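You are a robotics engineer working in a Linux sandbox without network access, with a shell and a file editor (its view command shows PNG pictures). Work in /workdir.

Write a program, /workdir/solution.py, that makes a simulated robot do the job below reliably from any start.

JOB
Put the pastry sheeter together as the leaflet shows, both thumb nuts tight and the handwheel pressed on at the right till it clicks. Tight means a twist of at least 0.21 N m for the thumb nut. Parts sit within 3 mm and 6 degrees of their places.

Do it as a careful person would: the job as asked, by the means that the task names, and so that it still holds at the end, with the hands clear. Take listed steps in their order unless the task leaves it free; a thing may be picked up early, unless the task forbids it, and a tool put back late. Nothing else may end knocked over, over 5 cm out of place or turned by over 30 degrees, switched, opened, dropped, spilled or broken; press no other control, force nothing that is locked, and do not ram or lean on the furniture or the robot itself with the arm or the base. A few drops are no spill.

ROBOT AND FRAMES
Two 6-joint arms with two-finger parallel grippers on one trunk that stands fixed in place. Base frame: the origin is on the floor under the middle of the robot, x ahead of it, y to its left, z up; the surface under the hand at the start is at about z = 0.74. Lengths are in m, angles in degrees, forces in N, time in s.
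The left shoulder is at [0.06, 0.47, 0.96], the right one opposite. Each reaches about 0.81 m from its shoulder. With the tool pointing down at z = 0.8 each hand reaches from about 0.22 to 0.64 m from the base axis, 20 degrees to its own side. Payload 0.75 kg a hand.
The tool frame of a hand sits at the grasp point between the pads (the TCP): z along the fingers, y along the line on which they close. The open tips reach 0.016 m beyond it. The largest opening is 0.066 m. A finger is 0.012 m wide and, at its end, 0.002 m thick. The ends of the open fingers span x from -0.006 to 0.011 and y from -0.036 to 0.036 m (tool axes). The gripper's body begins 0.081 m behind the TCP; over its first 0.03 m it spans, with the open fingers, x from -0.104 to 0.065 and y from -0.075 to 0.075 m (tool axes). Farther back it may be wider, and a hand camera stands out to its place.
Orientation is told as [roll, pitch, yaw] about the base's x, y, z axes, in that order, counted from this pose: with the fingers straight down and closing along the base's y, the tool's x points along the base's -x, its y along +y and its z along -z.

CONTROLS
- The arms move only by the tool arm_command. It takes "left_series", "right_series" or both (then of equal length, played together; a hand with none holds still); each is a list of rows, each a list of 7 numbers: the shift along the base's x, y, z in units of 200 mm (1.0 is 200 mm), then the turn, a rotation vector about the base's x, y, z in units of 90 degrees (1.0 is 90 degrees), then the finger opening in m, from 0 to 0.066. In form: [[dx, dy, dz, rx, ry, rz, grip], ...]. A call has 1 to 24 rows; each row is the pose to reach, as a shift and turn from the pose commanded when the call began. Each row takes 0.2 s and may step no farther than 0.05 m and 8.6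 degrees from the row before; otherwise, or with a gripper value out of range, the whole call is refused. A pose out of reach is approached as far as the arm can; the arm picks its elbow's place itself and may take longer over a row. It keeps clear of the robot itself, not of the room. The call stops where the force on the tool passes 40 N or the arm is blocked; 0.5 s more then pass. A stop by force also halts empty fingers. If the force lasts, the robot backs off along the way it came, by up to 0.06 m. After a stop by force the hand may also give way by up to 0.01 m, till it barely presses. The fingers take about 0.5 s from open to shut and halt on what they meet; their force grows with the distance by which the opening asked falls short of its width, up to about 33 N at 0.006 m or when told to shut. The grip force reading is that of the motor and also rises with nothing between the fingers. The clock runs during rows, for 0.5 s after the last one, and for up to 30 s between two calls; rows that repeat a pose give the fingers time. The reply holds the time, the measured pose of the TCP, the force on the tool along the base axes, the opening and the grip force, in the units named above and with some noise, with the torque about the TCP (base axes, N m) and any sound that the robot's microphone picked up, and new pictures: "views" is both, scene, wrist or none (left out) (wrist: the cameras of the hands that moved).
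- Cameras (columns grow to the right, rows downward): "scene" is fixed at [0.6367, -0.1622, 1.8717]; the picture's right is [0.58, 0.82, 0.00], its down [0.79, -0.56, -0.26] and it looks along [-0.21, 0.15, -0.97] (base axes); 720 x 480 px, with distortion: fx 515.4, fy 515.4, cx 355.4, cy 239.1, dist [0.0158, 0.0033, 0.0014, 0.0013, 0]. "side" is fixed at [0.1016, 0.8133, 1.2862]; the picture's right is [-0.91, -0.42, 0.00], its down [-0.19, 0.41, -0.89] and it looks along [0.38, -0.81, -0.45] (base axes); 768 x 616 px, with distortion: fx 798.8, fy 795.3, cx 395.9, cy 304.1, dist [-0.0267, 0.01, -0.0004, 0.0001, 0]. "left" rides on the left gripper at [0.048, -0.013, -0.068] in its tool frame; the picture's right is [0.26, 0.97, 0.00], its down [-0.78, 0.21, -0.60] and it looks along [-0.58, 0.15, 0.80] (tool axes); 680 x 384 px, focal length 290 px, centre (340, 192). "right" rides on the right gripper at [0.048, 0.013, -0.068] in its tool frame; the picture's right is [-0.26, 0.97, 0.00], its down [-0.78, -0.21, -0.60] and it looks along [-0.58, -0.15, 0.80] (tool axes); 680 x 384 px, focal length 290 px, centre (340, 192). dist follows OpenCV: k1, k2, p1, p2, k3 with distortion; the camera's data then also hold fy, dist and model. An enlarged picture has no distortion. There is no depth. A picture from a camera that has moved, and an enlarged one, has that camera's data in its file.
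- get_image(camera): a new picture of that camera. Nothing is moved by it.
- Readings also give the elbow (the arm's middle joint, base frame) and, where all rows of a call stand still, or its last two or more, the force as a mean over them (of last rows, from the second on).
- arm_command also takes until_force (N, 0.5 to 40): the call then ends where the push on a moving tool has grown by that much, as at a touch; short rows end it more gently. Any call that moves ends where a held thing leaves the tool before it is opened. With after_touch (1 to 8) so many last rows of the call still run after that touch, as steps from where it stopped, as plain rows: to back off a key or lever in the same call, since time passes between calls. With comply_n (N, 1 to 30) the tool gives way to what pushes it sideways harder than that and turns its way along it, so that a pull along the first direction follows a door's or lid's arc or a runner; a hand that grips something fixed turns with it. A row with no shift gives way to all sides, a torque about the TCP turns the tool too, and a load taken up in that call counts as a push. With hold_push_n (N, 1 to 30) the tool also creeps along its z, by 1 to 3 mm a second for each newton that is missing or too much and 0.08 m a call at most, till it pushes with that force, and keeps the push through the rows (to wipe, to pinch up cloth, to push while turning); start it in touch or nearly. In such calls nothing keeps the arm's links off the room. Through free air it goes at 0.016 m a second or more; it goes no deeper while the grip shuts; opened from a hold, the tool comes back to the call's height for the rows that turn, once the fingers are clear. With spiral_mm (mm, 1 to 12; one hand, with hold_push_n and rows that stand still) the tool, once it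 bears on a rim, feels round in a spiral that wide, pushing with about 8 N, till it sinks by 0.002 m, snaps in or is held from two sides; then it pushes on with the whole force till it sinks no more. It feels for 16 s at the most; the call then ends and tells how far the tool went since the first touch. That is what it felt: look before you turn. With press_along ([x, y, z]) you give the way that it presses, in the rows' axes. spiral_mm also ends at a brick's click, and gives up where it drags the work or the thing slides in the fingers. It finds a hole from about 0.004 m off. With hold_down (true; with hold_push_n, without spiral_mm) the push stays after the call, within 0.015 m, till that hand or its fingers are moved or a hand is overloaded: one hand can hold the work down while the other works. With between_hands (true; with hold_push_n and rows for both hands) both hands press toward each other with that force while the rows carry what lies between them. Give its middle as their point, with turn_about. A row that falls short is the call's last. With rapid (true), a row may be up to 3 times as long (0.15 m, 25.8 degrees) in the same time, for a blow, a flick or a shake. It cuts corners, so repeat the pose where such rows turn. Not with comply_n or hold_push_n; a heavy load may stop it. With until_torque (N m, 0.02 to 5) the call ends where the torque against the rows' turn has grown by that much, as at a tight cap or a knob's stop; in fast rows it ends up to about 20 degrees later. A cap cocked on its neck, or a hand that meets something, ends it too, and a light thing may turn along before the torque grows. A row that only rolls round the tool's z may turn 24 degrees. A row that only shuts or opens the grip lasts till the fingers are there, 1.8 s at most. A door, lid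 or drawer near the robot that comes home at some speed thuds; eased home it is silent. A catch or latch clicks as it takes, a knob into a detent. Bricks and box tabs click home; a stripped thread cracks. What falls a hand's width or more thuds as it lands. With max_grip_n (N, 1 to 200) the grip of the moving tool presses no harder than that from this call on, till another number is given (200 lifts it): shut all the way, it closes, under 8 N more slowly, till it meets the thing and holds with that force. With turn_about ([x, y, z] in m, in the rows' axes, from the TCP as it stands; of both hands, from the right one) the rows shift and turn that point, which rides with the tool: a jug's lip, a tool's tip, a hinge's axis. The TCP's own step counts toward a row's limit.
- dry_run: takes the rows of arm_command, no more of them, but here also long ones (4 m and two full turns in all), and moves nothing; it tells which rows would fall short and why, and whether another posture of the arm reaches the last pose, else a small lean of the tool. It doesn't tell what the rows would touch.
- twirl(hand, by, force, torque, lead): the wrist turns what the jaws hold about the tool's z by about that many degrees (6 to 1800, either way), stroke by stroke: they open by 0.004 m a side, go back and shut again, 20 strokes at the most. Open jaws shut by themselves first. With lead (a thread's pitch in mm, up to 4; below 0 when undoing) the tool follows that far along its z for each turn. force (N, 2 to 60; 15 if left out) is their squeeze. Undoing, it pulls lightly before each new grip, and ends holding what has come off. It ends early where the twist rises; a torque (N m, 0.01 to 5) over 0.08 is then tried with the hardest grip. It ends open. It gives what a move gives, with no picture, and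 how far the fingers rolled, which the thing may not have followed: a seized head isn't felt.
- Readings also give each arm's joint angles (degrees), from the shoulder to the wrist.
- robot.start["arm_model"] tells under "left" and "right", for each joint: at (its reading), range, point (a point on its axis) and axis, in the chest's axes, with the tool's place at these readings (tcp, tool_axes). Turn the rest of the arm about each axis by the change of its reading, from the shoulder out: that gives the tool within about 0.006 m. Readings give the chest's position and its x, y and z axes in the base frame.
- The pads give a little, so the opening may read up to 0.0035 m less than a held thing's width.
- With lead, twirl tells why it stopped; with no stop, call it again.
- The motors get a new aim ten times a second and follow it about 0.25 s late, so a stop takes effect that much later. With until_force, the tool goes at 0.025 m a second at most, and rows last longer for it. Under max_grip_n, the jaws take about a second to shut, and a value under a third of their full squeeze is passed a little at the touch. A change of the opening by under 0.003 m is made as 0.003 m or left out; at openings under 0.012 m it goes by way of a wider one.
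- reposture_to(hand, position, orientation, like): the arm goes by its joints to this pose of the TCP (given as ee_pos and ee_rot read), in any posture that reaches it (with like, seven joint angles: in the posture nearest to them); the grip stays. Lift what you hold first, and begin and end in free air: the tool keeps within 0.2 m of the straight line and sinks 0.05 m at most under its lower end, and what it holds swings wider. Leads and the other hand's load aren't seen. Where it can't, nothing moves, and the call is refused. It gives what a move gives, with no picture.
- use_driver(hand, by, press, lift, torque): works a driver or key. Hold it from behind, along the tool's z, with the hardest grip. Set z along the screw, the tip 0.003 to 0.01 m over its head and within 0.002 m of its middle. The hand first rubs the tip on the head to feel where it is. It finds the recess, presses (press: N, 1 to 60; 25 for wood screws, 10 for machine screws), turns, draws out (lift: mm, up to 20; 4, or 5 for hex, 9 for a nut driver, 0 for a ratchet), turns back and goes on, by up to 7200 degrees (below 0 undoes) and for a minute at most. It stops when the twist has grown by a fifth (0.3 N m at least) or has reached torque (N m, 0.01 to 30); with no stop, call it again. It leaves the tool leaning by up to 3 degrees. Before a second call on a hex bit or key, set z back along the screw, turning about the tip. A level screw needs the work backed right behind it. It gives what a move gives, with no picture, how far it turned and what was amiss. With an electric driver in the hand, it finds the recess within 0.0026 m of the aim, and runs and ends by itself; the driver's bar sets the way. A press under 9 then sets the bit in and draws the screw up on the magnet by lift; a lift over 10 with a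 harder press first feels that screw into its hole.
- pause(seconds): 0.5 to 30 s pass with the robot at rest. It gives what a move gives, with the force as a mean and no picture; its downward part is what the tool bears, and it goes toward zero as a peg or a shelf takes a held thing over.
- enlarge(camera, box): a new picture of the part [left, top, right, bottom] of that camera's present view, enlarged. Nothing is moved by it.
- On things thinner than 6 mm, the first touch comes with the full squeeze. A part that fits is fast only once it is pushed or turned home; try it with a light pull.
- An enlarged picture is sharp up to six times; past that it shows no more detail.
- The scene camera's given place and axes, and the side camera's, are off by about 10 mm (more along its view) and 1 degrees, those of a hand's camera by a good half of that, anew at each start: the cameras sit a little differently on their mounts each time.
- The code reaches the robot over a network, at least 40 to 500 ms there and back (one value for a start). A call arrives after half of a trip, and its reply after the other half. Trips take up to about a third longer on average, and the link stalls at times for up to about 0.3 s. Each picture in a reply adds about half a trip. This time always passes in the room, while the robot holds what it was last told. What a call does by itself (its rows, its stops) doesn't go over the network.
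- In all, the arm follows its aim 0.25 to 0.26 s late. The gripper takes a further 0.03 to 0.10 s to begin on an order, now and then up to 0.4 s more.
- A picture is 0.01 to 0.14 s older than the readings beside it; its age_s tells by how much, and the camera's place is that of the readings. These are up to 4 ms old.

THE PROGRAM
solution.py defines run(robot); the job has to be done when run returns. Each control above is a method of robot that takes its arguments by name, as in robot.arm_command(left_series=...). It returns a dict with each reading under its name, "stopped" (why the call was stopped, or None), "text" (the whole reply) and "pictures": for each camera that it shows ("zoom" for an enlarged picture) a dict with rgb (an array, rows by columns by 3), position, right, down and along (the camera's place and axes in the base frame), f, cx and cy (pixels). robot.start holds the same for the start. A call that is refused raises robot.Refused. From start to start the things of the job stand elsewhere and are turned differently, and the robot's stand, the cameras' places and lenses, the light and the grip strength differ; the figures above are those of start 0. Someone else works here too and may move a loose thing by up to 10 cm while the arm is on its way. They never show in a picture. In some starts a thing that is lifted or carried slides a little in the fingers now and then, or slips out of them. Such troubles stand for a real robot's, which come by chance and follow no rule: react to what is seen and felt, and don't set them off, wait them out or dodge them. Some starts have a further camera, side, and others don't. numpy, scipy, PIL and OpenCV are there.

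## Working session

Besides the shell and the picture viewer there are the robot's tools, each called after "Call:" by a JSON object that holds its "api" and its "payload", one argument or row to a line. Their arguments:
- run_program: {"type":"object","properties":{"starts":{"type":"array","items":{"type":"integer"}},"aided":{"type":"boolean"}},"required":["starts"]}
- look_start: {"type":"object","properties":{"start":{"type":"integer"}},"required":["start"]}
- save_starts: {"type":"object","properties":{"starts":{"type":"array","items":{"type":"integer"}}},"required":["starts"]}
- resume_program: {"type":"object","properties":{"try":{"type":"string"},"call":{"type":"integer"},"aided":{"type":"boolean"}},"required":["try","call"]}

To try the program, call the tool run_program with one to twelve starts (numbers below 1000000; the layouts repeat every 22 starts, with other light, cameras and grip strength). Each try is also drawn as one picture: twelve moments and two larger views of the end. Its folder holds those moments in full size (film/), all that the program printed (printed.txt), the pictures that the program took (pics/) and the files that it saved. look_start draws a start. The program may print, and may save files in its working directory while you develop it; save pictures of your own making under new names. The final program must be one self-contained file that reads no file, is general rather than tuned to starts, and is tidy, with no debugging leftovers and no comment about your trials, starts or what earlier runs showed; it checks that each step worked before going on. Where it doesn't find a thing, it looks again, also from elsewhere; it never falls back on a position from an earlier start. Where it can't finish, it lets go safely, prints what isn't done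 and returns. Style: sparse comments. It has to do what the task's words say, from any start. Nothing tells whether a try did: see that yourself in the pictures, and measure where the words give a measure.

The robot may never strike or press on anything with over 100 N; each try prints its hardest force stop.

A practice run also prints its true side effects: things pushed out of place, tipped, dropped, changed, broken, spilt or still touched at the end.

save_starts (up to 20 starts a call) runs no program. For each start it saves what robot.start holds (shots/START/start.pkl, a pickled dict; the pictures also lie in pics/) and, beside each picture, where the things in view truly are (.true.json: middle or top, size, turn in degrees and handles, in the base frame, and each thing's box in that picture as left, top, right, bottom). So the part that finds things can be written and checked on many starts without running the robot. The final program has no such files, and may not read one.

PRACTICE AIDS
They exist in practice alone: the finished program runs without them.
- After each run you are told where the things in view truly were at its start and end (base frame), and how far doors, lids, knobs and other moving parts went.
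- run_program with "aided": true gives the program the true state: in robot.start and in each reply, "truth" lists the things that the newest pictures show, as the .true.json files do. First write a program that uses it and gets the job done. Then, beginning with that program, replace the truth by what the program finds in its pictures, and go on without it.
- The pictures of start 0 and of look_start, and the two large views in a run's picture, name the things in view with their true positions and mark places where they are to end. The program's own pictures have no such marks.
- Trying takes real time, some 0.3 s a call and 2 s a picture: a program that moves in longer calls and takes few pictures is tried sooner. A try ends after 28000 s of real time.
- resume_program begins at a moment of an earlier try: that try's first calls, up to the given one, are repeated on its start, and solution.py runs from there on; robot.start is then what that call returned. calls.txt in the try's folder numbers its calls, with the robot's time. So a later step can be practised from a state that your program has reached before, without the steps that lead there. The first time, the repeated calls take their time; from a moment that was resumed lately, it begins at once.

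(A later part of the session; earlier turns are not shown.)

```bash
cd /workdir && cat src/40_parts.py src/50_terrain.py
```

```text
# ---------------------------------------------------------------- the kit

SIDES = (-1, 1)
BENCH = -15 * MM
MAT_X, MAT_Y = (-207, 138), (-428, 428)


def at(x, y, z, R=None):
    return pose(np.array([x, y, z]) * MM, R)


def spins(axis, count):
    return [pose(R=turn(axis * 2 * np.pi * k / count)) for k in range(count)]


def frame_shape():
    s = Shape().box((-85, 85), (-100, 100), (3, 15), 1.7)
    for i, j in itertools.product(SIDES, SIDES):
        s.lathe((62 * i, 78 * j, 0), Z, [(15, 7), (75.1, 7)])
        s.lathe((62 * i, 78 * j, 0), Z, [(75.1, 3.5), (84, 3.5), (87, 1.2)], rings=[0])
        s.prism(1, (78.1 * j, 91.9 * j), [(12.1 * i, 15), (29.9 * i, 15), (29.9 * i, 134.9),
                                          (13.8 * i, 134.9), (12.1 * i, 131.7)])
        s.box((23.8 * i, 27.1 * i), (30.2 * j, 59.8 * j), (15, 20.7))
    for j in SIDES:
        s.box((-12.1, 12.1), (78.1 * j, 91.9 * j), (15, 40))
        s.lathe((-21 * j, 85 * j, 0), Z, [(134.9, 3.85), (153.6, 3.85), (155.1, 2.9)], rings=[0, 2])
        s.box((-33.4, -29.9), (73.1 * j, 80.5 * j), (90, 130))
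        s.box((-42.3, -38.4), (73.1 * j, 84.4 * j), (90, 124))
        s.box((-38.4, -29.9), (80.5 * j, 84.4 * j), (90, 126))
        s.box((-38.4, -33.4), (73.1 * j, 80.5 * j), (90, 94))
    return s.done()


def holder_shape():
    s = Shape()
    for i, j in itertools.product(SIDES, SIDES):
        for x in (10, 90):
            s.solid(list(itertools.product((x + 6.5 * i, x + 10.5 * i), (287 + 83 * j, 293 + 83 * j), (0, 26))))
        s.solid(list(itertools.product((-170 + 2 * i, -170 + 6 * i), (55 * j - 6, 55 * j + 6), (0, 13))))
        s.solid(list(itertools.product((-168, -127), (-190 + 8 * j, -190 + 12 * j), (0, 15))))
        s.solid(list(itertools.product((-147.5 + 24 * i, -147.5 + 34 * i), (-198, -182), (0, 10))))
    for y in (-300, -375):
        s.solid(list(itertools.product((-163, -157), (y - 3, y + 3), (0, 9))))
    s.solid(list(itertools.product((-100, -49), (205, 375), (0, 7.5))))
    return s.done()


def block_shape(height, notch=None):
    s = Shape(0.35)
    solid = notch or height
    for ends, w in (((-10.35, -7.5), 16.95), ((-7.5, 7.5), 11.5), ((7.5, 10.35), 16.95)):
        s.prism(1, ends, [(x * i, z) for i in SIDES for x, z in ((w - 1.7, 0), (w, 2.3), (w, solid))])
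        for i in SIDES if notch else ():
            s.prism(1, ends, [(6.5 * i, notch), (w * i, notch), (w * i, height),
                              (8.35 * i, height), (6.5 * i, height - 3.1)])
    return s.done()


def roller_shape(spline):
    s = Shape().lathe((0, 0, 0), Y, [(-73.4, 16.8), (-71.5, 19), (71.5, 19), (73.4, 16.8)])
    for j in SIDES:
        s.lathe((0, 0, 0), Y * j, [(73.4, 5.95), (99.9, 5.95)])
    if spline:
        s.lathe((0, 0, 0), -Y, [(99.9, 4.2), (112, 4.2), (116, 2.5)], rings=[2])
    return s.done()


def table_shape():
    s = Shape().box((-27.9, 27.9), (-65.9, 65.9), (10, 12.5))
    for i in SIDES:
        s.box((-27.9, 27.9), (63.4 * i, 65.9 * i), (12.5, 23))
        s.box((24.6 * i, 27 * i), (-60.4, 60.4), (0, 10))
        s.box((-11.8, 11.8), (65.9 * i, 88.8 * i), (10, 12.5))
        s.ring((0, 78 * i, 12.5), Z, 4.3).ring((0, 78 * i, 10), Z, 4.6)
    return s.done()


def pan_shape():
    s = Shape()
    s.solid(list(itertools.product((-19.3, 19.3), (-71.9, 71.9), (0, 2))))
    for i, (out, half, along) in itertools.product(SIDES, ((X, 22.3, 71.9 * Y), (Y, 74.9, 19.3 * X))):
        foot = np.outer(SIDES, along) + i * half * out
        rim, wall = foot + 15.9 * Z, 3 * i * out
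        s.solid(np.vstack([foot, rim, foot - wall, rim - wall]))
        s.edge(*foot, -Z, i * out, 2.6)
        s.edge(*rim, Z, i * out, 0.9)
        s.edge(*rim - wall, Z, -i * out, 1.3)
    return s.done()


def bridge_shape():
    s = Shape().box((-30, 30), (-96, 96), (0, 5.8)).box((-7, 7), (-34.8, 34.8), (5.8, 27.7), 2.8)
    return s.ring((-21, 85, 5.8), Z, 4.55).ring((21, -85, 5.8), Z, 4.55).done()


def nut_shape():
    def core(*fineness):
        return Shape(*fineness).lathe((0, 0, 0), Z, [(0, 9), (5, 9)]).ring((0, 0, 18), Z, 4.35).ring((0, 0, 0), Z, 5.35)

    s = core(0.35, 0.45).lathe((0, 0, 0), Z, [(5.8, 14.15), (6.5, 14.8), (17.2, 14.8), (18, 14.15)], rings=[0, 3])
    teeth = core(0.3, 0.15).lathe((0, 0, 0), Z, [(5.5, 13.2), (6.5, 14.2), (17, 14.2), (18, 13.2)], [], False)
    rim = np.array(spins(Z, 48))[:, :3, 0] * np.resize([15, 14.2], (48, 1))
    normals = unit(np.cross(rim - np.roll(rim, 1, 0), Z))
    for k, out in enumerate(normals):
        for z, face in ((5.5, -Z), (18, Z)):
            teeth.edge(*0.935 * rim[[k - 1, k]] + z * Z, face, unit(face + out))
            teeth.edge(*rim[[k - 1, k]] + z * Z - face, out, unit(face + out))
        if k % 2 == 0:
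            teeth.edge(rim[k] + 9 * Z, rim[k] + 14 * Z, out, normals[k + 1])
    s.fine = teeth.done()
    return s.done()


def wheel_shape():
    s = Shape().lathe((0, 0, 0), Y, [(-7, 35), (-4, 38), (4, 38), (7, 35)])
    s.lathe((0, 0, 0), Y, [(7, 11), (15, 11)], rings=[1])
    s.lathe((31, 0, 0), Y, [(-32, 3.7), (-28, 5.8), (-20, 5.8), (-7, 3.5)], rings=[0])
    s.ring((0, 7, 0), Y, 29).ring((0, -7, 0), Y, 29).ring((0, -7.1, 0), Y, 11)
    return s.ring((0, 15, 0), Y, 5.95).done()


FRAME = Body(frame_shape(), pose(), 'frame')
MAT = Body(Shape(2).box(MAT_X, MAT_Y, (-15, 0), 2).done(), pose(), 'mat')
HOLDERS = Body(holder_shape(), pose(), 'holders', 1.5 * MM)
LEAFLET = Body(Shape().prism(1, (-340, 260), [(168, -15), (340, -15), (340, 225), (262, 225)]).done(), pose(), 'leaflet')
TRUNK = Shape().box((-50, 170), (-592, 592), (600, 822)).done()


class Kind:
    """A kind of part. twins leave it looking the same; downs are the ways it can lie."""

    def __init__(self, name, colour, shape, twins, downs, holder=None, weight=0.4):
        self.name, self.colour, self.shape, self.twins = name, colour, shape, np.array(twins)
        self.holder, self.weight = holder, weight
        self.skin = skin(shape.corners, 2.5 * MM)
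        self.small, self.long = shape.radius < 0.035, shape.radius > 0.07
        self.ends = np.outer(SIDES, Y) * shape.high[:, 1].max() * self.long
        self.rests = []
        for down in downs:
            R = swing(unit(down), -Z)
            low = (shape.vertices @ R.T)[:, 2].min()
            self.rests.append(pose(-R @ shape.centre * [1, 1, 0] - low * Z, R))
        self.grasps = []

    def likeness(self, A, B):
        """The twin of pose A that is turned least from B, and that angle."""
        twins = A @ self.twins
        cosines = (np.einsum('nij,ij->n', twins[:, :3, :3], B[:3, :3]) - 1) / 2
        return twins[cosines.argmax()], np.arccos(min(cosines.max(), 1))

    def headings(self, rest, count):
        """The rest turned about the vertical in count steps, without those that look the same."""
        poses = []
        for spin in spins(Z, count):
            if not poses or self.likeness(spin @ rest, poses[0])[1] > np.pi / count:
                poses.append(spin @ rest)
            else:
                break
        return poses

    def pinch(self, closing, width, places, tilts, depth=0.0, cost=0.0, down=-Z):
        """Adds grasps whose fingertips reach depth past one of the places."""
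        for point, tilt, flip in itertools.product(places, tilts, SIDES):
            y, z = closing * flip, turn(closing * tilt * DEG) @ down
            x = np.cross(y, z)
            T = at(*(np.array(point) + (depth - 16) * z - 3 * x), np.column_stack([x, y, z]))
            points = hand_points((width + 5) * MM)
            if self.shape.distance(apply(T, np.vstack([points, points[::2] - 0.012 * Z]))).min() > 0.8 * MM:
                arm = np.array(point) * MM - self.shape.centre
                droop = self.weight * abs(np.cross(arm, closing)[2]) / 0.06
                self.grasps.append(Grasp(T, width * MM, cost + 15 * norm(arm) + droop ** 2))
        return self


class Part(Body):
    def __init__(self, kind, T):
        super().__init__(kind.shape, T, kind.name)
        self.kind, self.seat, self.parting, self.failures, self.tries, self.score = kind, None, None, [], 0, 0


class Grasp:
    def __init__(self, T, width, cost):
        self.T, self.width, self.cost, self.doubts = T, width, cost, {}


def make_kinds():
    around, leaning, halves = range(-180, 180, 15), range(-60, 61, 15), spins(Z, 2)
    kinds = []
    for name, colour, height, notch, levels in (('lower bearing', 'warm', 26.7, 14.3, (9,)),
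                                                ('gap block', 'green', 41, 28.5, (13, 22)),
                                                ('top block', 'black', 26.8, None, (11, 17))):
        block = Kind(name, colour, block_shape(height, notch), halves, (-Z, Y, X, Z))
        block.pinch(Y, 20.7, [(x, 0, z) for x in (-5, 0, 5) for z in levels], around)
        kinds.append(block.pinch(X, 33.9, [(0, 9, height * share) for share in (0.45, 0.7)], around, 3.5, cost=0.5))
    steel = Kind('steel roller', 'steel', roller_shape(True), spins(Y, 24), [-Z], at(10, 290, 22.6), 4.8)
    wood = Kind('wooden roller', 'warm', roller_shape(False),
                [a @ b for a in spins(Y, 24) for b in halves], [-Z], at(90, 290, 22.6), 3.2)
    for roller, ahead in ((steel, 12), (wood, 20)):
        places = [(0, y, 0) for y in (-ahead, 0, ahead)]
        kinds.append(roller.pinch(X, 37, places, leaning, 8).pinch(X, 37.5, places, leaning, 4, cost=1))
    table = Kind('dough table', 'steel', table_shape(), halves, (-Z, Z, X), weight=1.4)
    table.pinch(X, 55.5, [(0, y, 8) for y in (0, -20, -40)], around, 2)
    for tilt in range(-60, 61, 10):
        table.pinch(Y, 2.5, [(x, -64.65, 14 + 5.2 * abs(np.sin(tilt * DEG))) for x in (-20, 0, 20)],
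                    [tilt], cost=1)
    pan = Kind('flour pan', 'warm', pan_shape(), halves, (-Z, Z, X))
    pan.pinch(X, 44.8, [(0, 0, 9), (0, -20, 9)], around, 2.5)
    pan.pinch(X, 44.8, [(0, -35, 12), (0, -50, 12)], leaning, 2.5, cost=0.5)
    pan.pinch(X, 2.6, [(21.1, y, 8) for y in (-20, 0, 20)] + [(21.1, y, 9.5) for y in (-42, 42)], leaning, cost=1)
    guard = Kind('finger guard', 'warm', Shape().box((-1.55, 1.55), (-79.6, 79.6), (-22.5, 22.5), 0.5).done(),
                 [a @ b for a in spins(Y, 2) for b in halves], [X], at(-170, 0, 22.5))
    guard.pinch(X, 3.1, [(0, y, z) for y in (0, -12, -24, -36, -46) for z in (4, 10)], leaning)
    # The hand's camera has to see one end of the guard.
    guard.grasps = [g for g in guard.grasps if apply(inv(g.T), guard.ends - 0.01 * Z)[:, 0].max() < 0.037]
    bridge = Kind('bridge plate', 'steel', bridge_shape(), halves, [-Z], at(-74.5, 290, 8.5), 3.2)
    bridge.pinch(X, 14, [(0, y, 13) for y in (0, -14)], leaning)
    nut = Kind('thumb nut', 'warm', nut_shape(), spins(Z, 24), (-Z, X, Z))
    nut.pinch(Y, 28.5, [(0, 0, 12)], range(-70, 71, 10), 3.5)
    nut.pinch(Y, 28.5, [(0, 0, 9)], range(-180, 180, 10), 3, cost=0.5)
    wheel = Kind('handwheel', 'warm', wheel_shape(), [pose()], [(0, 1, -0.33), (-0.38, -1, 0)],
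                 at(-147.6, -190, 38.2), 1.6)
    for tilt in around:
        wheel.pinch(Y, 14, [turn(Y * tilt * DEG) @ Z * 31], [tilt], 2)
    return {kind.name: kind for kind in kinds + [table, pan, guard, bridge, nut, wheel]}


class Seat:
    """A place in the sheeter.

    A part goes in along way, meets guides at the distances gates before the end and may slide
    the last drop. It halts short of the end if it then has to be screwed or pressed home.
    lean points to a guide that is taller than the one opposite. A part that goes in tilted is
    pushed by snug towards its low side."""

    def __init__(self, kind, label, T, gates, drop=0.0, short=0.0, way=-Z, turns=None, lean=0 * X, leeway=5, snug=0.0):
        self.kind, self.label, self.T, self.done, self.failures = kind, label, T, False, []
        self.gates, self.drop, self.short = np.atleast_1d(gates) * MM, drop * MM, short * MM
        self.way, self.lean, self.leeway, self.snug = way, lean * MM, leeway * DEG, snug * MM
        self.turns, self.screwed = kind.twins if turns is None else np.array(turns), short > 0 > way[2]
        self.axle = unit(turn_vector(self.turns[2, :3, :3])) if len(self.turns) >= 24 else 0 * X

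    def nearest(self, T):
        """The seated pose that is turned least from T."""
        home = self.kind.likeness(self.T, T)[0]
        if self.axle.any():
            home[:3, :3] = swing(T[:3, :3] @ self.axle, home[:3, :3] @ self.axle) @ T[:3, :3]
        return home

    def distance(self, T):
        """How far a part in pose T still has to go."""
        return (self.T[:3, 3] - T[:3, 3]) @ self.way

    def awkwardness(self, poses):
        """The cost of letting the part go in poses that lean away from the seat's."""
        axis = self.T[:3, :3].T @ self.way
        upright = self.kind.holder is None
        return upright * (np.arccos(np.minimum(poses[:, :3, :3] @ axis @ self.way, 1)) / self.leeway) ** 2


def make_seats(kinds):
    def pair(name, z, entry, drop):
        return [Seat(kinds[name], f'{side} {name}', at(0, 85 * j, z), entry, drop)
                for side, j in (('left', 1), ('right', -1))]

    def single(name, T, *rest, **more):
        return Seat(kinds[name], name, T, *rest, **more)

    def rocked(axis, pivot, angles):
        """Leaning poses from which a part falls into place."""
        return [a @ moved(pose(), np.r_[0, 0, 0, axis * angle * DEG], np.array(pivot) * MM) @ b
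                for angle in angles for a in spins(Z, 2 if angle else 1) for b in spins(Z, 2)]

    return [single('flour pan', at(0, 0, 15), (120, 6), 2.5, turns=rocked(Y, (22.4, 0, 1.5), (0, 7, 14, 21, 28)),
                   leeway=11, snug=2),
            *pair('lower bearing', 40, 95, 18),
            single('steel roller', at(0, 0, 60.3), 25, 6),
            *pair('gap block', 66.7, 68, 18),
            single('wooden roller', at(0, 0, 101.2), 25, 6),
            *pair('top block', 107.7, 27, 12),
            *(Seat(kinds['dough table'], f'{side} dough table', at(x, 0, 65.1), 12, 6,
                   turns=rocked(X, (0, -78, 11), (0, 6, 12))) for side, x in (('back', 62), ('front', -62))),
            single('finger guard', at(-35.9, 0, 116.5), 30, 12, lean=X),
            single('bridge plate', at(0, 0, 135), 20, 6),
            Seat(kinds['thumb nut'], 'left thumb nut', at(-21, 85, 140.8), 14.3, short=7.3),
            Seat(kinds['thumb nut'], 'right thumb nut', at(21, -85, 140.8), 14.3, short=7.3),
            single('handwheel', at(0, -114.5, 60.3), 16.5, 5, 1, Y, spins(Y, 24))]


# ---------------------------------------------------------------- free space

MARGINS = np.array([1, 2.5, 5, 10]) * MM
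CORNER, CELLS = np.array([-330, -760]), np.array([760, 1520])


def relief(body):
    """The body's heights on a millimetre grid, grown by each margin, and the grid's first cell."""
    key = body.T.tobytes()
    if body.relief is None or body.relief[0] != key:
        def cells(points, border):
            xy = apply(body.T, points)[:, :2] / MM - CORNER
            return [np.clip(v, 0, CELLS).astype(int) for v in (xy.min(0) - border, xy.max(0) + border + 1)]

        low, high = cells(body.shape.vertices, 12)
        height = np.full(np.maximum(high - low, 1), -1, np.float32)
        for planes, corners in zip(body.shape.planes, body.shape.corners):
            a, b = cells(corners, 1)
            n = planes[:, :3] @ body.T[:3, :3].T
            rise = np.where(np.abs(n[:, 2]) < 1e-5, 1e-5, n[:, 2])
            xy = (np.mgrid[a[0]:b[0], a[1]:b[1]].transpose(1, 2, 0) + CORNER) * MM
            z = -(xy @ n[:, :2].T + planes[:, 3] - n @ body.T[:3, 3]) / rise
            top, bottom = z[..., rise > 0].min(-1), z[..., rise < 0].max(-1)
            patch = height[a[0] - low[0]:b[0] - low[0], a[1] - low[1]:b[1] - low[1]]
            np.maximum(patch, np.where(top >= bottom, top, -1), out=patch)
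        grown = []
        for margin in MARGINS:
            r = np.arange(-int(margin / MM), int(margin / MM) + 1)
            disc = (np.hypot(*np.meshgrid(r, r)) <= margin / MM).astype(np.uint8)
            grown.append(cv2.dilate(height, disc) + np.float32(margin))
        body.relief = key, low, np.array(grown)[:, :high[0] - low[0], :high[1] - low[1]]
    return body.relief[1:]


class Terrain:
    """What stands on the bench, as seen from straight above."""

    def __init__(self, bodies):
        self.heights = np.empty((len(MARGINS), *CELLS), np.float32)
        self.heights[:] = (BENCH + MARGINS)[:, None, None]
        for body in bodies:
            (i, j), grown = relief(body)
            patch = self.heights[:, i:i + grown.shape[1], j:j + grown.shape[2]]
            np.maximum(patch, grown, out=patch)

    def headroom(self, points):
        """For each margin, how far the lowest of the points is above the obstacles."""
        i, j = np.clip(points[..., :2] / MM - CORNER + 0.5, 0, CELLS - 1).astype(int).reshape(-1, 2).T
        return (points[..., 2].ravel() - self.heights[:, i, j]).min(1)

    def clearance(self, points):
        """The number of margins by which the points are clear."""
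        return int((self.headroom(points) >= 0).sum())
```

```bash
cd /workdir && grep -n "^def \|^class \|    def " src/00_math.py src/10_shape.py src/20_vision.py && cat dev/core.py dev/x_go.py dev/x_par.py dev/mk.sh src/05_dbg.py; ls dev
```

```text
src/00_math.py:22:def unit(v):
src/00_math.py:27:def turn(vector):
src/00_math.py:31:def turn_vector(R):
src/00_math.py:35:def pose(p=(0, 0, 0), R=None):
src/00_math.py:43:def inv(T):
src/00_math.py:47:def apply(T, points):
src/00_math.py:51:def moved(T, step, about=None):
src/00_math.py:58:def offset(T, origin):
src/00_math.py:63:def across(axis):
src/00_math.py:68:def swing(a, b):
src/00_math.py:75:def stiffness(shift, angle, axes=None):
src/00_math.py:82:def lever(T, point):
src/00_math.py:89:def hinged(T, point, information):
src/10_shape.py:3:class Shape:
src/10_shape.py:6:    def __init__(self, spacing=0.7, rough=0.2):
src/10_shape.py:10:    def solid(self, points):
src/10_shape.py:19:    def _sample(self, P, tangent, n1, n2, radius, kind):
src/10_shape.py:24:    def _along(self, a, b, trim=0.0):
src/10_shape.py:29:    def edge(self, a, b, n1, n2, bevel=0.0):
src/10_shape.py:35:    def hull(self, points, bevel=0.0):
src/10_shape.py:44:    def box(self, x, y, z, bevel=0.0):
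src/10_shape.py:47:    def prism(self, axis, ends, outline):
src/10_shape.py:50:    def ring(self, centre, axis, radius):
src/10_shape.py:57:    def lathe(self, origin, axis, profile, rings=None, barrel=True):
src/10_shape.py:72:    def done(self):
src/10_shape.py:91:    def _creased(self, edges):
src/10_shape.py:99:    def distance(self, P):
src/10_shape.py:106:    def hides(self, eye, P, margin):
src/10_shape.py:126:    def outline(self, eye, share=1.0):
src/10_shape.py:149:class Body:
src/10_shape.py:150:    def __init__(self, shape, T, name='', margin=0.7 * MM):
src/10_shape.py:155:    def centre(self):
src/10_shape.py:158:    def hides(self, eye, P, margin=None):
src/10_shape.py:162:    def distance(self, P):
src/20_vision.py:3:class View:
src/20_vision.py:6:    def __init__(self, picture):
src/20_vision.py:17:    def level(self, k):
src/20_vision.py:25:    def project(self, C):
src/20_vision.py:28:    def rays(self, uv):
src/20_vision.py:32:    def contains(self, uv, border=3):
src/20_vision.py:35:    def closeness(self, k):
src/20_vision.py:53:    def agreement(self, uv, tangent, k):
src/20_vision.py:60:    def edges_near(self, uv, normal, reach):
src/20_vision.py:84:class Shot:
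src/20_vision.py:87:    def __init__(self, T, views=(), riders=()):
src/20_vision.py:90:    def covers(self):
src/20_vision.py:93:    def visible(self, view, body, others, gap=6.0):
src/20_vision.py:118:class Matches:
src/20_vision.py:121:    def __init__(self, shot, view, body, P, t, reach):
src/20_vision.py:133:    def residuals(self):
src/20_vision.py:141:    def support(self):
src/20_vision.py:147:def match(shots, bodies, others, reach, gap=6.0):
src/20_vision.py:158:class Fit:
src/20_vision.py:161:    def __init__(self, T, matches, information):
src/20_vision.py:167:def fit(free, shots, bodies, others, reach, prior, centre=None, gap=6.0):
src/20_vision.py:194:def scatter(information, count):
src/20_vision.py:201:def search(free, shots, bodies, others, prior, grain, count=2500, finals=4, gap=6.0):
src/20_vision.py:214:    def rate(steps, grain):
src/20_vision.py:241:def fit_teeth(part, shots, others, prior, centre):
src/20_vision.py:243:    def refit(body):
src/20_vision.py:256:def camera_pose(picture):
import os,glob,sys,pickle,time,json
sys.path.insert(0,'/workdir'); sys.path.insert(0,'/workdir/dev')
for _f in sorted(glob.glob('/workdir/'+os.environ.get('SRC','src')+'/*.py')):
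    exec(compile(open(_f).read(),_f,'exec'))
from sheet import sheet
np.set_printoptions(suppress=True,precision=2,linewidth=170)
def load(run,name='log.pkl'): return pickle.load(open(f'/workdir/runs/{run}/{name}','rb'))
def draw(shot,view,bodies,others=(),up=1,gap=3,gamma=0.8,crop=None,reach=0.6*MM):
    im=(255*(view.rgb[...,::-1]/255.)**gamma).astype(np.uint8)
    im=cv2.resize(im,None,fx=up,fy=up,interpolation=cv2.INTER_CUBIC)
    one=Shot(shot.T,[view],shot.riders); allp=[]
    for b in bodies:
        P,t=one.visible(view,b,others,gap)
        if not len(P): continue
        m=Matches(one,view,b,P,t,reach); s=m.support(); allp.append(m.uv)
        for (u,v),q in zip((m.uv+0.5)*up-0.5,s):
            cv2.circle(im,(int(round(u*16)),int(round(v*16))),int(8*up**.5),(0,255,0) if q>0.4 else (255,0,255),-1,cv2.LINE_AA,4)
    if crop is not None and allp:
        p=np.vstack(allp)*up; lo=np.maximum(p.min(0)-crop,0).astype(int); hi=(p.max(0)+crop).astype(int)
        im=im[lo[1]:hi[1],lo[0]:hi[0]]
    return im
from truth import truth
def start(s): return pickle.load(open(f'/workdir/shots/{s}/start.pkl','rb'))
def true_world(things):
    g=[t for t in things if t['name']=='finger guard'][0]; R=turn(Z*(g['yaw']+90)*DEG)
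    return pose(np.r_[g['centre'][:2],0.755]+R@X*0.170,R)
_K={}
def kinds():
    if not _K: _K.update(make_kinds())
    return _K
def unpack(e):
    name,T,margin,corners=e
    if corners is not None:
        s=Shape()
        for c in corners: s.solid(c/MM)
        return Body(s.done(),T,name,margin)
    if name in kinds(): return Part(kinds()[name],T)
    return {'frame':FRAME,'mat':MAT,'holders':HOLDERS,'leaflet':LEAFLET}[name]
def kept(run,n):
    d=pickle.load(open(sorted(glob.glob(f'/workdir/runs/{run}*/keep/{n:03d}.pkl'),key=len)[0],'rb'))
    vs=[View(dict(rgb=cv2.imdecode(j,1)[...,::-1].copy(),f=f,cx=c[0]+.5,cy=c[1]+.5)) for j,f,c in d['views']]
    return Shot(d['T'],vs,[unpack(e) for e in d['riders']]),[unpack(e) for e in d['bodies']],[unpack(e) for e in d['others']]
def loadall(p):
    out=[]
    with open(p,'rb') as f:
        while True:
            try: out.append(pickle.load(f))
            except EOFError: return out
exec(open('/workdir/dev/harness.py').read())
class NoRobot: Refused=KeyError
def job_at(run,call): return restore(NoRobot(),run,call)
PATIENCE = 4
run = harness(run)
RUN='030_start52'; CALL=894; WHICH=[15]
#!/bin/bash
# mk.sh extra files... -> solution.py (dev build)
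cd /workdir; (echo 'import os; os.environ.setdefault("OPENBLAS_NUM_THREADS","1")'; cat src/*.py dev/harness.py "$@") > solution.py; python3 -m py_compile solution.py
import pickle, time, os #DBG
np.set_printoptions(suppress=True, precision=2, linewidth=170) #DBG
UNITS = np.repeat([MM, DEG], 3) #DBG
DEV = {'on': False, 'n': 0, 't0': time.time(), 'robot': None} #DBG
def log(*a): #DBG
    if DEV['on']: #DBG
        with open('log.txt', 'a') as f: print(f"[{time.time()-DEV['t0']:4.0f} c{getattr(DEV['robot'],'calls',0)} k{DEV['n']}]", *a, file=f) #DBG
    elif DEV.get('echo'): print(*a) #DBG
def keep(tag, shot, bodies, others=()): #DBG
    if not DEV['on']: return #DBG
    os.makedirs('keep', exist_ok=True); DEV['n'] += 1 #DBG
    def pack(b): return (b.kind.name if hasattr(b, 'kind') else b.name, b.T.copy(), b.margin, b.shape.corners if b.name in ('fingers', 'load', 'palm', 'forearm') else None) #DBG
    views = [(cv2.imencode('.jpg', v.rgb[..., ::-1], [1, 97, cv2.IMWRITE_JPEG_SAMPLING_FACTOR, cv2.IMWRITE_JPEG_SAMPLING_FACTOR_444])[1], v.f, v.c) for v in shot.views] #DBG
    pickle.dump(dict(tag=tag, T=shot.T.copy(), views=views, riders=[pack(b) for b in shot.riders], bodies=[pack(b) for b in bodies], others=[pack(b) for b in others]), open(f"keep/{DEV['n']:03d}.pkl", 'wb')) #DBG
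def tell(T): return f"p={(T[:3,3]/MM).round(1)} r={(turn_vector(T[:3,:3])/DEG).round(1)}" #DBG
def checkpoint(job): #DBG
    if DEV['on']: save_state(job) #DBG
def moves(arm, before, path, aims, ways, free): #DBG
    if not DEV['on']: return #DBG
    with open('moves.pkl', 'ab') as f: pickle.dump(dict(call=DEV['robot'].calls, side=arm.side, before=before, path=path, aims=aims, ways=ways, free=free, q=arm.q, sag=arm.sag.copy(), band=arm.band.copy(), load=arm.load and arm.load.name, force=arm.reply[arm.side + '_contact_force'], miss=offset(arm.model.tool(arm.q), arm.model.tool(path[-1]))), f) #DBG
STOP_AT = () #DBG
class Halt(Exception): pass #DBG
def torques(arm): #DBG
    if not DEV['on'] or arm.reply['stopped']: return #DBG
    w = np.r_[arm.reply[arm.side + '_contact_force'], arm.reply[arm.side + '_moment']] #DBG
    load, arm.load = arm.load, None; own = arm.play(arm.q)[0] - arm.sag; arm.load = load #DBG
    with open('torques.pkl', 'ab') as f: pickle.dump(dict(call=DEV['robot'].calls, side=arm.side, aim=arm.aim, q=arm.q, own=own, tau=arm.chain.jacobian(arm.q)[1].T @ w, w=w, load=load and load.name), f) #DBG
c2.py
cal_frame.py
calp.py
core.py
drift.py
dry.py
e1.py
ed.py
ev_found.py
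ex0.py
ex1.py
fi3.py
fing0.py
fing1.py
fing2.py
firstfeel.py
fr1.py
fr2.py
fr3.py
fr4.py
fr5.pkl
fr5.py
fr6.py
fr7.py
harness.py
kin1.py
kin2.pkl
kin2.py
lg.py
loc1.py
loc1_0.pkl
loc1_1.pkl
loc1_12.pkl
look7.py
lv.sh
mk.sh
mv.py
mv1.py
o1.txt
o2.txt
p_all.pkl
p_frame.pkl
pecks.py
plan_base.txt
plan_new.txt
pm.py
pnp0.pkl
pnp0.py
pnp1.pkl
reg_scene.py
scene_T.pkl
show.py
t1.py
t_20.py
t_21.py
t_b.py
t_bl.py
t_cl.py
t_col.py
t_drop.py
t_drops.py
t_feel.py
t_feel2.py
t_flip.py
t_id.py
t_id2.py
t_mat.py
t_near.py
t_nut.py
t_nut2.py
t_pan.py
t_plan.py
t_plan2.py
t_plan3.py
t_rol.py
t_sh.py
t_st.py
t_stall.py
t_stall2.py
t_tuck.py
t_w.py
t_wh.py
tq.py
tray.py
truth.py
x_fi.py
x_fr.py
x_go.py
x_par.py
x_res.py
x_survey.py
x_t.py
z1.py
z2.py
```

```bash
cd /workdir && grep -h "roller" dev/plan_new.txt | cut -c1-170; for r in runs/03[12]_start*; do grep -h "plan steel\|plan wooden" $r/log.txt | sed "s|^|$(basename $r) |" | cut -c1-150; done | grep -v "via 0" | head -20; sed -n 194,240p src/20_vision.py
```

```text
031_start36 [ 745 c255 k79]  plan steel roller: left g68 w38 cost 16.5 via 1 [5.8, 1.2, 0.8, 0.1] tilt [42, 30] open 50 rel 0 p=[-169.  137.   19.] r=
031_start36 [ 781 c267 k81]  plan steel roller: left g98 w38 cost 9.2 via 1 [1.2, 0.8, 0.1] tilt [28] open 50 rel 0 p=[-169.  137.   19.] r=[ 0.  0. 3
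031_start36 [ 791 c269 k82]  plan steel roller: left g98 w38 cost 9.2 via 1 [1.2, 0.8, 0.1] tilt [28] open 50 rel 0 p=[-169.  137.   19.] r=[ 0.  0. 3
031_start36 [ 801 c271 k83]  plan steel roller: left g98 w38 cost 9.2 via 1 [1.2, 0.8, 0.1] tilt [28] open 50 rel 0 p=[-169.  137.   19.] r=[ 0.  0. 3
031_start36 [ 812 c273 k84]  plan steel roller: left g98 w38 cost 9.2 via 1 [1.2, 0.8, 0.1] tilt [28] open 50 rel 0 p=[-169.  137.   19.] r=[ 0.  0. 3
031_start36 [ 823 c275 k85]  plan steel roller: left g98 w38 cost 9.2 via 1 [1.2, 0.8, 0.1] tilt [28] open 50 rel 0 p=[-169.  137.   19.] r=[ 0.  0. 3
031_start36 [ 833 c276 k85]  plan steel roller aside: left g98 w38 cost 7.7 via 1 [0.4, 0.4] tilt [28] open 50 rel 0 p=[-140.  298.   19.] r=[0. 0. 0.
031_start36 [ 848 c279 k86]  plan steel roller aside: left g98 w38 cost 7.7 via 1 [0.4, 0.4] tilt [28] open 50 rel 0 p=[-140.  298.   19.] r=[0. 0. 0.
031_start36 [ 859 c281 k87]  plan steel roller aside: left g98 w38 cost 7.7 via 1 [0.4, 0.4] tilt [28] open 50 rel 0 p=[-140.  298.   19.] r=[0. 0. 0.
031_start36 [ 871 c284 k88]  plan steel roller aside: left g98 w38 cost 7.7 via 1 [0.4, 0.4] tilt [28] open 50 rel 0 p=[-140.  298.   19.] r=[0. 0. 0.
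031_start47 [ 586 c175 k64]  plan steel roller: left g19 w37 cost 23.0 via 2 [0.9, 3.9, 2.1, 0.4, 0.0, 0.8] tilt [34, 30] open 43 rel 0 p=[-115.   83.
031_start47 [ 592 c175 k64]  plan steel roller: left g3 w37 cost 13.8 via 1 [1.1, 0.4, 3.6, 0.4] tilt [34, 30] open 50 rel 0 p=[-135.  138.   19.] r=[
031_start47 [ 653 c196 k67]  plan steel roller: left g3 w37 cost 13.8 via 1 [1.1, 0.4, 3.6, 0.4] tilt [34, 30] open 50 rel 0 p=[-135.  138.   19.] r=[
031_start47 [ 672 c203 k69]  plan steel roller: left g98 w37 cost 12.6 via 1 [0.4, 3.6, 0.4] tilt [30] open 50 rel 0 p=[-135.  138.   19.] r=[0. 0. 0.
031_start47 [ 912 c303 k98]  plan wooden roller: left g76 w38 cost 11.2 via 1 [2.2, 0.0, 0.5, 0.5] tilt [33, 15] open 50 rel 0 p=[-170.  140.   19.] r
031_start47 [ 941 c311 k100]  plan wooden roller: left g100 w38 cost 7.8 via 1 [0.0, 0.6, 0.2] tilt [15] open 50 rel 0 p=[-135.  130.   19.] r=[  0.  
031_start59 [ 510 c159 k61]  plan steel roller: left g5 w37 cost 12.9 via 1 [0.0, 0.2, 3.6, 1.3] tilt [15, 15] open 50 rel 0 p=[-130.  113.   19.] r=[
031_start59 [ 536 c170 k63]  plan steel roller: left g98 w37 cost 12.7 via 1 [0.2, 3.6, 1.3] tilt [15] open 50 rel 0 p=[-130.  113.   19.] r=[0. 0. 0.
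031_start65 [ 575 c190 k69]  plan steel roller: left g3 w37 cost 14.7 via 1 [0.9, 0.5, 4.7, 1.2] tilt [33, 30] open 50 rel 0 p=[-140.  143.   19.] r=[
031_start65 [ 623 c210 k72]  plan steel roller: left g3 w37 cost 14.7 via 1 [0.9, 0.5, 4.7, 1.2] tilt [33, 30] open 50 rel 0 p=[-140.  143.   19.] r=[
def scatter(information, count):
    """Pose steps spread over what the information allows, the first of them zero."""
    steps = np.random.default_rng(1).normal(size=(count, 6))
    steps[0] = 0
    return steps @ np.linalg.cholesky(np.linalg.inv(information)).T


def search(free, shots, bodies, others, prior, grain, count=2500, finals=4, gap=6.0):
    """Like fit, but first tries many poses that prior allows; grain is their finest detail."""
    centre, steps = free.T.copy(), scatter(prior, count)
    sign = -1 if isinstance(free, Shot) else 1
    seen = []
    for shot in shots:
        for view in shot.views:
            parts = [shot.visible(view, body, others, 1.3 * gap) for body in bodies]
            P, t = (np.vstack([p[i] for p in parts]) for i in (0, 1))
            if len(P) > 8:
                some = np.linspace(0, len(P) - 1, min(len(P), 220)).astype(int)
                seen.append((view, inv(shot.T), P[some], t[some], len(P)))

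    def rate(steps, grain):
        R = Rotation.from_rotvec(sign * steps[:, 3:]).as_matrix()
        total = np.zeros(len(steps))
        for view, back, P, t, weight in seen:
            M = back[:3, :3] @ R
            C = (P - centre[:3, 3]) @ M.transpose(0, 2, 1) \
                + apply(back, centre[:3, 3] + sign * steps[:, :3])[:, None]
            uv = view.project(C)
            k = int(np.clip(np.round(np.log2(grain * view.f / max(np.median(C[0, :, 2]), 0.02) / 2)), 0, 3))
            total += weight * view.agreement(uv, view.project(C[0] + 1e-4 * t @ M[0].T) - uv[0], k)
        return total / max(sum(s[-1] for s in seen), 1) - 0.002 * ((steps @ prior) * steps).sum(1)

    seeds = steps[np.argsort(-rate(steps, 2 * grain))[:3 * finals + 2]]
    for shrink in (0.35, 0.15):
        near = seeds[:, None] + steps[None, :count // 12] * shrink
        rates = rate(near.reshape(-1, 6), grain).reshape(len(seeds), -1)
        seeds = near[np.arange(len(seeds)), rates.argmax(1)]
    fits = []
    for step in [steps[0], *seeds[np.argsort(-rates.max(1))[:finals]]]:
        free.T = moved(centre, step)
        fits.append(fit(free, shots, bodies, others, 1.5 * grain, prior, centre, gap))
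    best = max(fits, key=lambda f: f.score if sign < 0 else f.evidence - offset(f.T, centre) @ prior @ offset(f.T, centre))
    free.T = best.T.copy()
    detail = max(view.f / max(norm(shot.T[:3, 3] - free.T[:3, 3]), 0.02) for shot in shots for view in shot.views)
    return fit_teeth(free, shots, others, prior, centre) if sign > 0 and free.shape.fine and detail > 4000 else best
```

```bash
cd /workdir && head -30 dev/plan_new.txt | cut -c1-220; cat dev/t_plan.py; grep -h "roller" runs/031_start{47,59,65}/log.txt | grep -v "^.*== " | cut -c1-190 | head -40
```

```text
0 R5/31w3k7 L3/45 LR10/15 L11/47 L2/30 LR9/15 L4/47 L1/30 LR9/15 R8/12w2k6 R2/0w2k0 L3/45 L6/60 R2/50s11 R1/20s11 R4/60r2pr20 44s
1 RL18/33w3k14 LL13/45 LR11/45 L10/47 L2/45 LR10/45 L3/33 L1/30 RR9/45 RL26/41w2k12 R4/30w2k0 L3/45 L4/60 R5/60s11 RR11/60s10 R4/60r2pr20 49s
2 R6/31w3k7 L2/45 LR11/15 LR23/33 L2/30 R3/45 L4/41 L2/30 LR9/30 R11/23w2k12 R3/10w2k0 L4/45 L6/60 R2/50s11 R1/30s11 R4/60r2pr20 50s
3 R2/7w45k7 R4/45 LR10/15 [top [-161.  130.]->[-165.  355.]]LR14/21 L3/60 R2/15 LR11/21 L2/60 LR8/0 R3/10w2k0 R2/0w2k0 R2/0 LR9/30 R1/30s11 R0/10s11 R5/60r2pr15 66s
4 R1/7w45k7 LR11/45 LR10/15 LR11/15 LR9/15 R1/15 LR9/15 R1/15 R0/0 R3/10w2k0 R2/0w2k0 R2/0 R4/45 R1/20s11 R1/20s11 R11/45r5pr10 56s
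5 R5/20w3k14 L3/45 LR10/15 L7/47 L2/30 LR9/15 L1/33 L1/30 LR8/30 R11/23w2k12 R3/40w2k0 L4/30 L1/45 R1/40s11 R1/20s11 R5/60r2pr20 51s
6 R4/17w3k7 LL12/30 LR10/15 L6/47 L1/15 R4/45 L1/33 L1/15 R1/15 R9/20w2k0 R3/10w2k0 R3/0 L1/30 R1/40s11 R1/20s11 R5/60r2pr15 51s
7 R2/7w45k7 L3/45 R3/30 L11/47 L4/60 LR8/0 L2/41 L2/30 R2/15 R4/10w2k0 R3/0w2k0 R2/0 L1/45 R1/30s11 R1/30s11 R5/60r2pr15 54s
8 R7/33w3k14 [low [-175.  178.]->[-130.    5.]]LL13/45 R4/15 L15/47 L2/30 LR9/30 L4/41 L1/30 R1/30 R18/23w2k12 R3/10w2k0 L4/45 L5/60 R2/50s11 R1/30s11 R4/60r2pr20 57s
9 R8/33w3k14 LL17/30 LR11/45 L10/47 L2/30 LR9/30 L2/33 L1/30 LR10/30 RL20/23w2k12 R10/18w56k12 L3/45 L2/45 R2/50s11 R1/30s11 R4/60r2pr20 78s
10 R8/33w3k14 L7/15 LR10/45 L2/47 L3/45 L6/45 L0/21 L3/45 R3/30 RL12/20w2k0 R4/40w2k0 L2/0 L0/30 R2/50s11 R1/30s11 R4/60r2pr20 41s
11 R6/31w3k7 L3/45 LR10/15 L14/47 L2/30 R2/30 L3/41 L2/30 LR9/30 R11/23w2k12 R3/10w2k0 L3/45 L4/60 R2/40s11 R1/20s11 R4/60r2pr15 38s
12 R1/7w45k7 LR10/45 LR10/15 LR9/15 LR8/15 R1/15 LR7/0 R1/15 R0/0 R3/10w2k0 R3/40w2k0 R2/0 R3/45 R1/10s11 R0/10s11 R12/45r5pr10 116s
13 R6/31w3k7 L3/45 L6/45 L2/47 L1/15 L7/45 L0/21 L1/0 L5/45 R11/23w2k12 R3/20w2k0 L2/0 L0/30 R2/50s11 R2/40s11 R4/60r2pr20 52s
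14 R2/7w45k7 LR10/45 LR11/15 LR17/21 LR9/15 R1/15 LR20/15 LR9/45 R3/30 R3/0w2k0 R3/0w2k0 R4/45 R6/45 R1/30s11 RR11/60s11 R8/60r2pr10 65s
15 R2/7w45k7 L3/45 R3/15 LR13/33 L4/45 LR8/0 L4/41 LL12/30 LR8/0 R4/10w2k0 R2/0w2k0 R2/0 L4/60 R1/30s11 R1/20s11 R6/60r2pr10 83s
16 R6/31w3k7 LL14/15 L4/45 L1/33 L0/0 R6/15 L0/15 L3/0 L3/45 RL11/10w2k0 R3/10w2k0 L2/0 L0/15 R2/50s11 R1/30s11 R4/60r2pr20 59s
17 R4/17w3k7 LL11/45 LR11/15 L11/47 L2/30 R2/0 L3/41 L1/30 R2/15 R5/12w2k6 R3/10w2k0 R3/0 L4/60 R1/40s11 R4/70s11 R4/60r2pr20 49s
18 R8/33w3k14 L2/45 LR11/45 L20/47 LL11/45 R2/30 L10/47 L2/30 R3/15 R13/23w2k12 R4/20w2k0 R5/45 LR17/60 R2/50s11 R1/30s11 R4/60r2pr20 33s
19 R5/20w3k14 L5/45 LR11/15 [gap [-53. 146.]->[-185.  220.]][gap [-186.  131.]->[-185.  310.]][top [-149.  182.]->[-185.  265.]][top [-120.  117.]->[-25. 180.]]LR21/33 L5/45 LR9/30 LR12/33 L3/45 LR8/30 R12/31w2k6 R2/0w2k
20 R1/7w45k7 LR10/45 LR10/15 [gap [-151.  117.]->[-135.  -30.]]LR17/15 R3/30 R0/0 LR16/15 R3/45 LR8/0 R3/10w2k0 R3/20w2k0 R2/0 LR8/30 R1/40s11 R1/40s11 R5/60r2pr10 49s
21 R3/7w45k7 LR11/45 R3/15 [top [-119.  120.]->[  70. -405.]]LR15/33 L4/60 R1/0 LR11/21 R4/30 R1/0 R5/10w2k0 R3/40w2k0 R2/0 LR8/45 R1/30s11 R1/20s11 R6/60r2pr15 43s
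from core import *
K=kinds()
class Stub:
    def __init__(s,st): s.start=st
def world(s):
    st=start(s); tr=truth(s); W=true_world(tr); w=Workplace.__new__(Workplace)
    w.kinds=K; w.seats=make_seats(K); w.parts=[]; w.reserved=[]; w.trunk=Body(TRUNK,inv(W),'trunk'); w.arms=[Arm(Stub(st),side,inv(W)) for side in('left','right')]
    for t in tr:
        k=K[t['name']]; c=apply(inv(W),t['centre']); yaw=(t['yaw']-90)*DEG-turn_vector(W[:3,:3])[2]
        if k.holder is not None: T=k.holder
        else:
            h=t['foot_top_z'][1]-t['foot_top_z'][0]; r=0
            if t['tilt']>150: r=2
            elif t['tilt']>40: r=1 if (h<0.023 or 'nut' in k.name) else 2
            T=pose(c*[1,1,0],turn(Z*yaw))@k.rests[r]
            T=min(settle(k,T),key=lambda T:abs(apply(T,k.shape.centre)[2]-c[2]))
        w.parts.append(Part(k,T))
    return w
if __name__=='__main__':
  for s in map(int,sys.argv[1:]):
    w=world(s); out=[]; t0=time.time()
    for seat in w.seats:
        loose=[p for p in w.parts if p.kind is seat.kind and not p.seat]; part=max(loose,key=lambda p:p.centre[1]); txt=''
        try:
            for i in range(4):
                m=plan(w,part,seat)
                for _ in range(5):
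                    w.reserved=[]
                    if m and m.cost<=3*REGRASP: break
                    o,mv=make_room(w,part,seat,m.cost if m else np.inf); w.reserved=[]
                    if not o: break
                    txt+=f'[{o.name[:3]} {(o.T[:2,3]/MM).round()}->{(mv.end.T[:2,3]/MM).round()}]'; o.T=mv.end.T; m=plan(w,part,seat)
                if not m: raise Trouble()
                part.T=m.end.T
                if i==0: c=m.cost
                txt+=m.arm.side[0].upper()
                if m.end.seat: break
            txt+=f'{c:.0f}/{np.degrees(np.arccos(-(m.end.T@m.grasp.T)[2,2])):.0f}'
            if 'pan' in seat.label or 'table' in seat.label: txt+=f'w{m.grasp.width/MM:.0f}k{np.degrees(np.arccos(min(m.end.T[2,2],1))):.0f}'
            if 'nut' in seat.label: a,t=widest_stroke(w,part,seat); txt+=f's{len(t)}'
            if 'wheel' in seat.label: a,T=pressing_pose(w,part); txt+=f'r{m.end.release/MM:.0f}p{a.side[0]}{np.degrees(np.arccos(T[1,2])):.0f}'
        except Trouble as e: txt+='FAIL'
        part.T=seat.T; part.seat=seat; out.append(txt)
    print(s,' '.join(out),f'{time.time()-t0:.0f}s',flush=True)
[ 208 c55 k15]  confirm steel roller 0.65 0.65 n 373 p=[  9.7 289.2  21.9] r=[-0.5 -0.   0. ]
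[ 211 c57 k17]  confirm wooden roller 0.76 0.76 n 360 p=[ 89.6 289.4  20.8] r=[-0.  0.  0.]
[ 586 c175 k64]  plan steel roller: left g19 w37 cost 23.0 via 2 [0.9, 3.9, 2.1, 0.4, 0.0, 0.8] tilt [34, 30] open 43 rel 0 p=[-115.   83.   19.] r=[0. 0. 0.]
[ 592 c175 k64]  plan steel roller: left g3 w37 cost 13.8 via 1 [1.1, 0.4, 3.6, 0.4] tilt [34, 30] open 50 rel 0 p=[-135.  138.   19.] r=[0. 0. 0.]
[ 653 c196 k67]  plan steel roller: left g3 w37 cost 13.8 via 1 [1.1, 0.4, 3.6, 0.4] tilt [34, 30] open 50 rel 0 p=[-135.  138.   19.] r=[0. 0. 0.]
[ 658 c198 k67]  recheck steel roller 0.80 0.80 n 381 p=[  8.8 289.5  19.9] r=[-0.1  0.  -0.1] by [-0.94  0.37 -2.07]
[ 672 c203 k69]  plan steel roller: left g98 w37 cost 12.6 via 1 [0.4, 3.6, 0.4] tilt [30] open 50 rel 0 p=[-135.  138.   19.] r=[0. 0. 0.]
[ 703 c212 k70]  plan steel roller: right g58 w38 cost 4.3 via 0 [2.7, 0.4] tilt [21, 21] open 50 rel 1 
[ 715 c216 k70]  recheck steel roller 0.77 0.77 n 292 p=[-123.   135.6   18.5] r=[-0.1 -0.  -0.2] by [10.06 -0.92 -0.49]
[ 716 c216 k71]  plan steel roller: right g58 w38 cost 4.5 via 0 [2.9, 0.4] tilt [21, 21] open 50 rel 1 
[ 719 c218 k71]  recheck steel roller 0.75 0.75 n 298 p=[-123.1  135.2   17.9] r=[-0.2 -0.  -0.2] by [-0.03 -0.37 -0.63]
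[ 732 c223 k73]  plan steel roller: right g98 w38 cost 0.4 via 0 [0.4] tilt [21] open 50 rel 1 
[ 777 c244 k82]  inspect steel roller 0.81 n 299 [0.63 0.84 0.17 0.06 0.   0.05] sd [0.19 0.56 1.13 0.39 8.13 0.1 ]
[ 783 c247 k84]  inspect steel roller 0.71 n 717 [ 0.65  0.59 -0.38  0.04  0.    0.07] sd [0.07 0.04 0.09 0.08 2.96 0.08]
[ 912 c303 k98]  plan wooden roller: left g76 w38 cost 11.2 via 1 [2.2, 0.0, 0.5, 0.5] tilt [33, 15] open 50 rel 0 p=[-170.  140.   19.] r=[  0.   0. 150.]
[ 923 c306 k98]  recheck wooden roller 0.86 0.86 n 275 p=[ 88.8 289.7  21. ] r=[-0.5  0.  -0.1] by [-0.81  0.31  0.27]
[ 941 c311 k100]  plan wooden roller: left g100 w38 cost 7.8 via 1 [0.0, 0.6, 0.2] tilt [15] open 50 rel 0 p=[-135.  130.   19.] r=[  0.   0. 180.]
[ 976 c320 k101]  plan wooden roller: right g21 w37 cost 1.0 via 0 [0.8, 0.2] tilt [15, 15] open 50 rel 1 
[ 994 c326 k101]  recheck wooden roller 0.92 0.92 n 271 p=[-128.7  127.6   18.5] r=[ -0.   -0.5 180. ] by [ 5.48 -0.31 -0.49]
[1010 c331 k103]  plan wooden roller: right g100 w37 cost 0.2 via 0 [0.2] tilt [15] open 50 rel 1 
[1044 c344 k109]  inspect wooden roller 0.91 n 268 [ 0.92  0.01 -0.37  0.37  0.    0.04] sd [ 0.07  0.42  0.46  0.35 11.99  0.11]
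[ 219 c57 k15]  confirm steel roller 0.65 0.65 n 423 p=[  9.3 289.3  22.5] r=[-0. -0. -0.]
[ 221 c59 k17]  confirm wooden roller 0.74 0.74 n 400 p=[ 89.1 289.2  22.5] r=[-0.   0.  -0.1]
[ 510 c159 k61]  plan steel roller: left g5 w37 cost 12.9 via 1 [0.0, 0.2, 3.6, 1.3] tilt [15, 15] open 50 rel 0 p=[-130.  113.   19.] r=[0. 0. 0.]
[ 523 c164 k61]  recheck steel roller 0.78 0.78 n 281 p=[  8.4 290.7  19.1] r=[-0.   0.  -0.1] by [-0.89  1.44 -3.43]
[ 536 c170 k63]  plan steel roller: left g98 w37 cost 12.7 via 1 [0.2, 3.6, 1.3] tilt [15] open 50 rel 0 p=[-130.  113.   19.] r=[0. 0. 0.]
[ 561 c178 k64]  plan steel roller: right g55 w38 cost 5.1 via 0 [3.1, 0.9] tilt [15, 45] open 50 rel 1 
[ 574 c185 k64]  recheck steel roller 0.83 0.83 n 309 p=[-129.7  113.6   18.8] r=[-0.1  0.   0.1] by [ 0.68  0.68 -0.19]
[ 591 c190 k66]  plan steel roller: right g98 w38 cost 0.8 via 0 [0.8] tilt [45] open 50 rel 1 
[ 643 c212 k76]  inspect steel roller 0.73 n 190 [-0.21  0.05 -0.92 -0.31  0.    0.21] sd [ 0.34  0.72  0.35  0.41 11.99  0.4 ]
[ 823 c285 k93]  plan wooden roller: left g19 w37 cost 3.1 via 0 [0.2, 2.9] tilt [30, 41] open 50 rel 1 
[ 835 c289 k93]  recheck wooden roller 0.86 0.86 n 297 p=[ 88.6 290.   19.8] r=[-0.5  0.  -0.1] by [-0.47  0.82 -2.77]
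[ 852 c294 k95]  plan wooden roller: left g100 w37 cost 2.8 via 0 [2.8] tilt [42] open 50 rel 1 
[ 885 c307 k101]  inspect wooden roller 0.78 n 284 [-0.58  0.23  0.17 -0.96  0.   -0.31] sd [0.47 0.49 1.21 0.39 5.15 0.22]
[ 893 c310 k103]  inspect wooden roller 0.87 n 602 [-0.37 -0.07 -0.41  0.04  0.    0.11] sd [0.05 0.06 0.09 0.05 4.54 0.04]
[ 184 c55 k15]  confirm steel roller 0.69 0.68 n 372 p=[  9.  289.7  22.7] r=[ 0.1 -0.  -0. ]
[ 185 c57 k17]  confirm wooden roller 0.75 0.75 n 353 p=[ 89.4 289.9  22. ] r=[0.4 0.  0.2]
[ 563 c190 k68]  recheck steel roller 0.71 0.71 n 390 p=[  9.2 290.2  22.3] r=[-0.1 -0.   0.1] by [ 0.12  0.46 -0.34]
[ 575 c190 k69]  plan steel roller: left g3 w37 cost 14.7 via 1 [0.9, 0.5, 4.7, 1.2] tilt [33, 30] open 50 rel 0 p=[-140.  143.   19.] r=[0. 0. 0.]
[ 623 c210 k72]  plan steel roller: left g3 w37 cost 14.7 via 1 [0.9, 0.5, 4.7, 1.2] tilt [33, 30] open 50 rel 0 p=[-140.  143.   19.] r=[0. 0. 0.]
```

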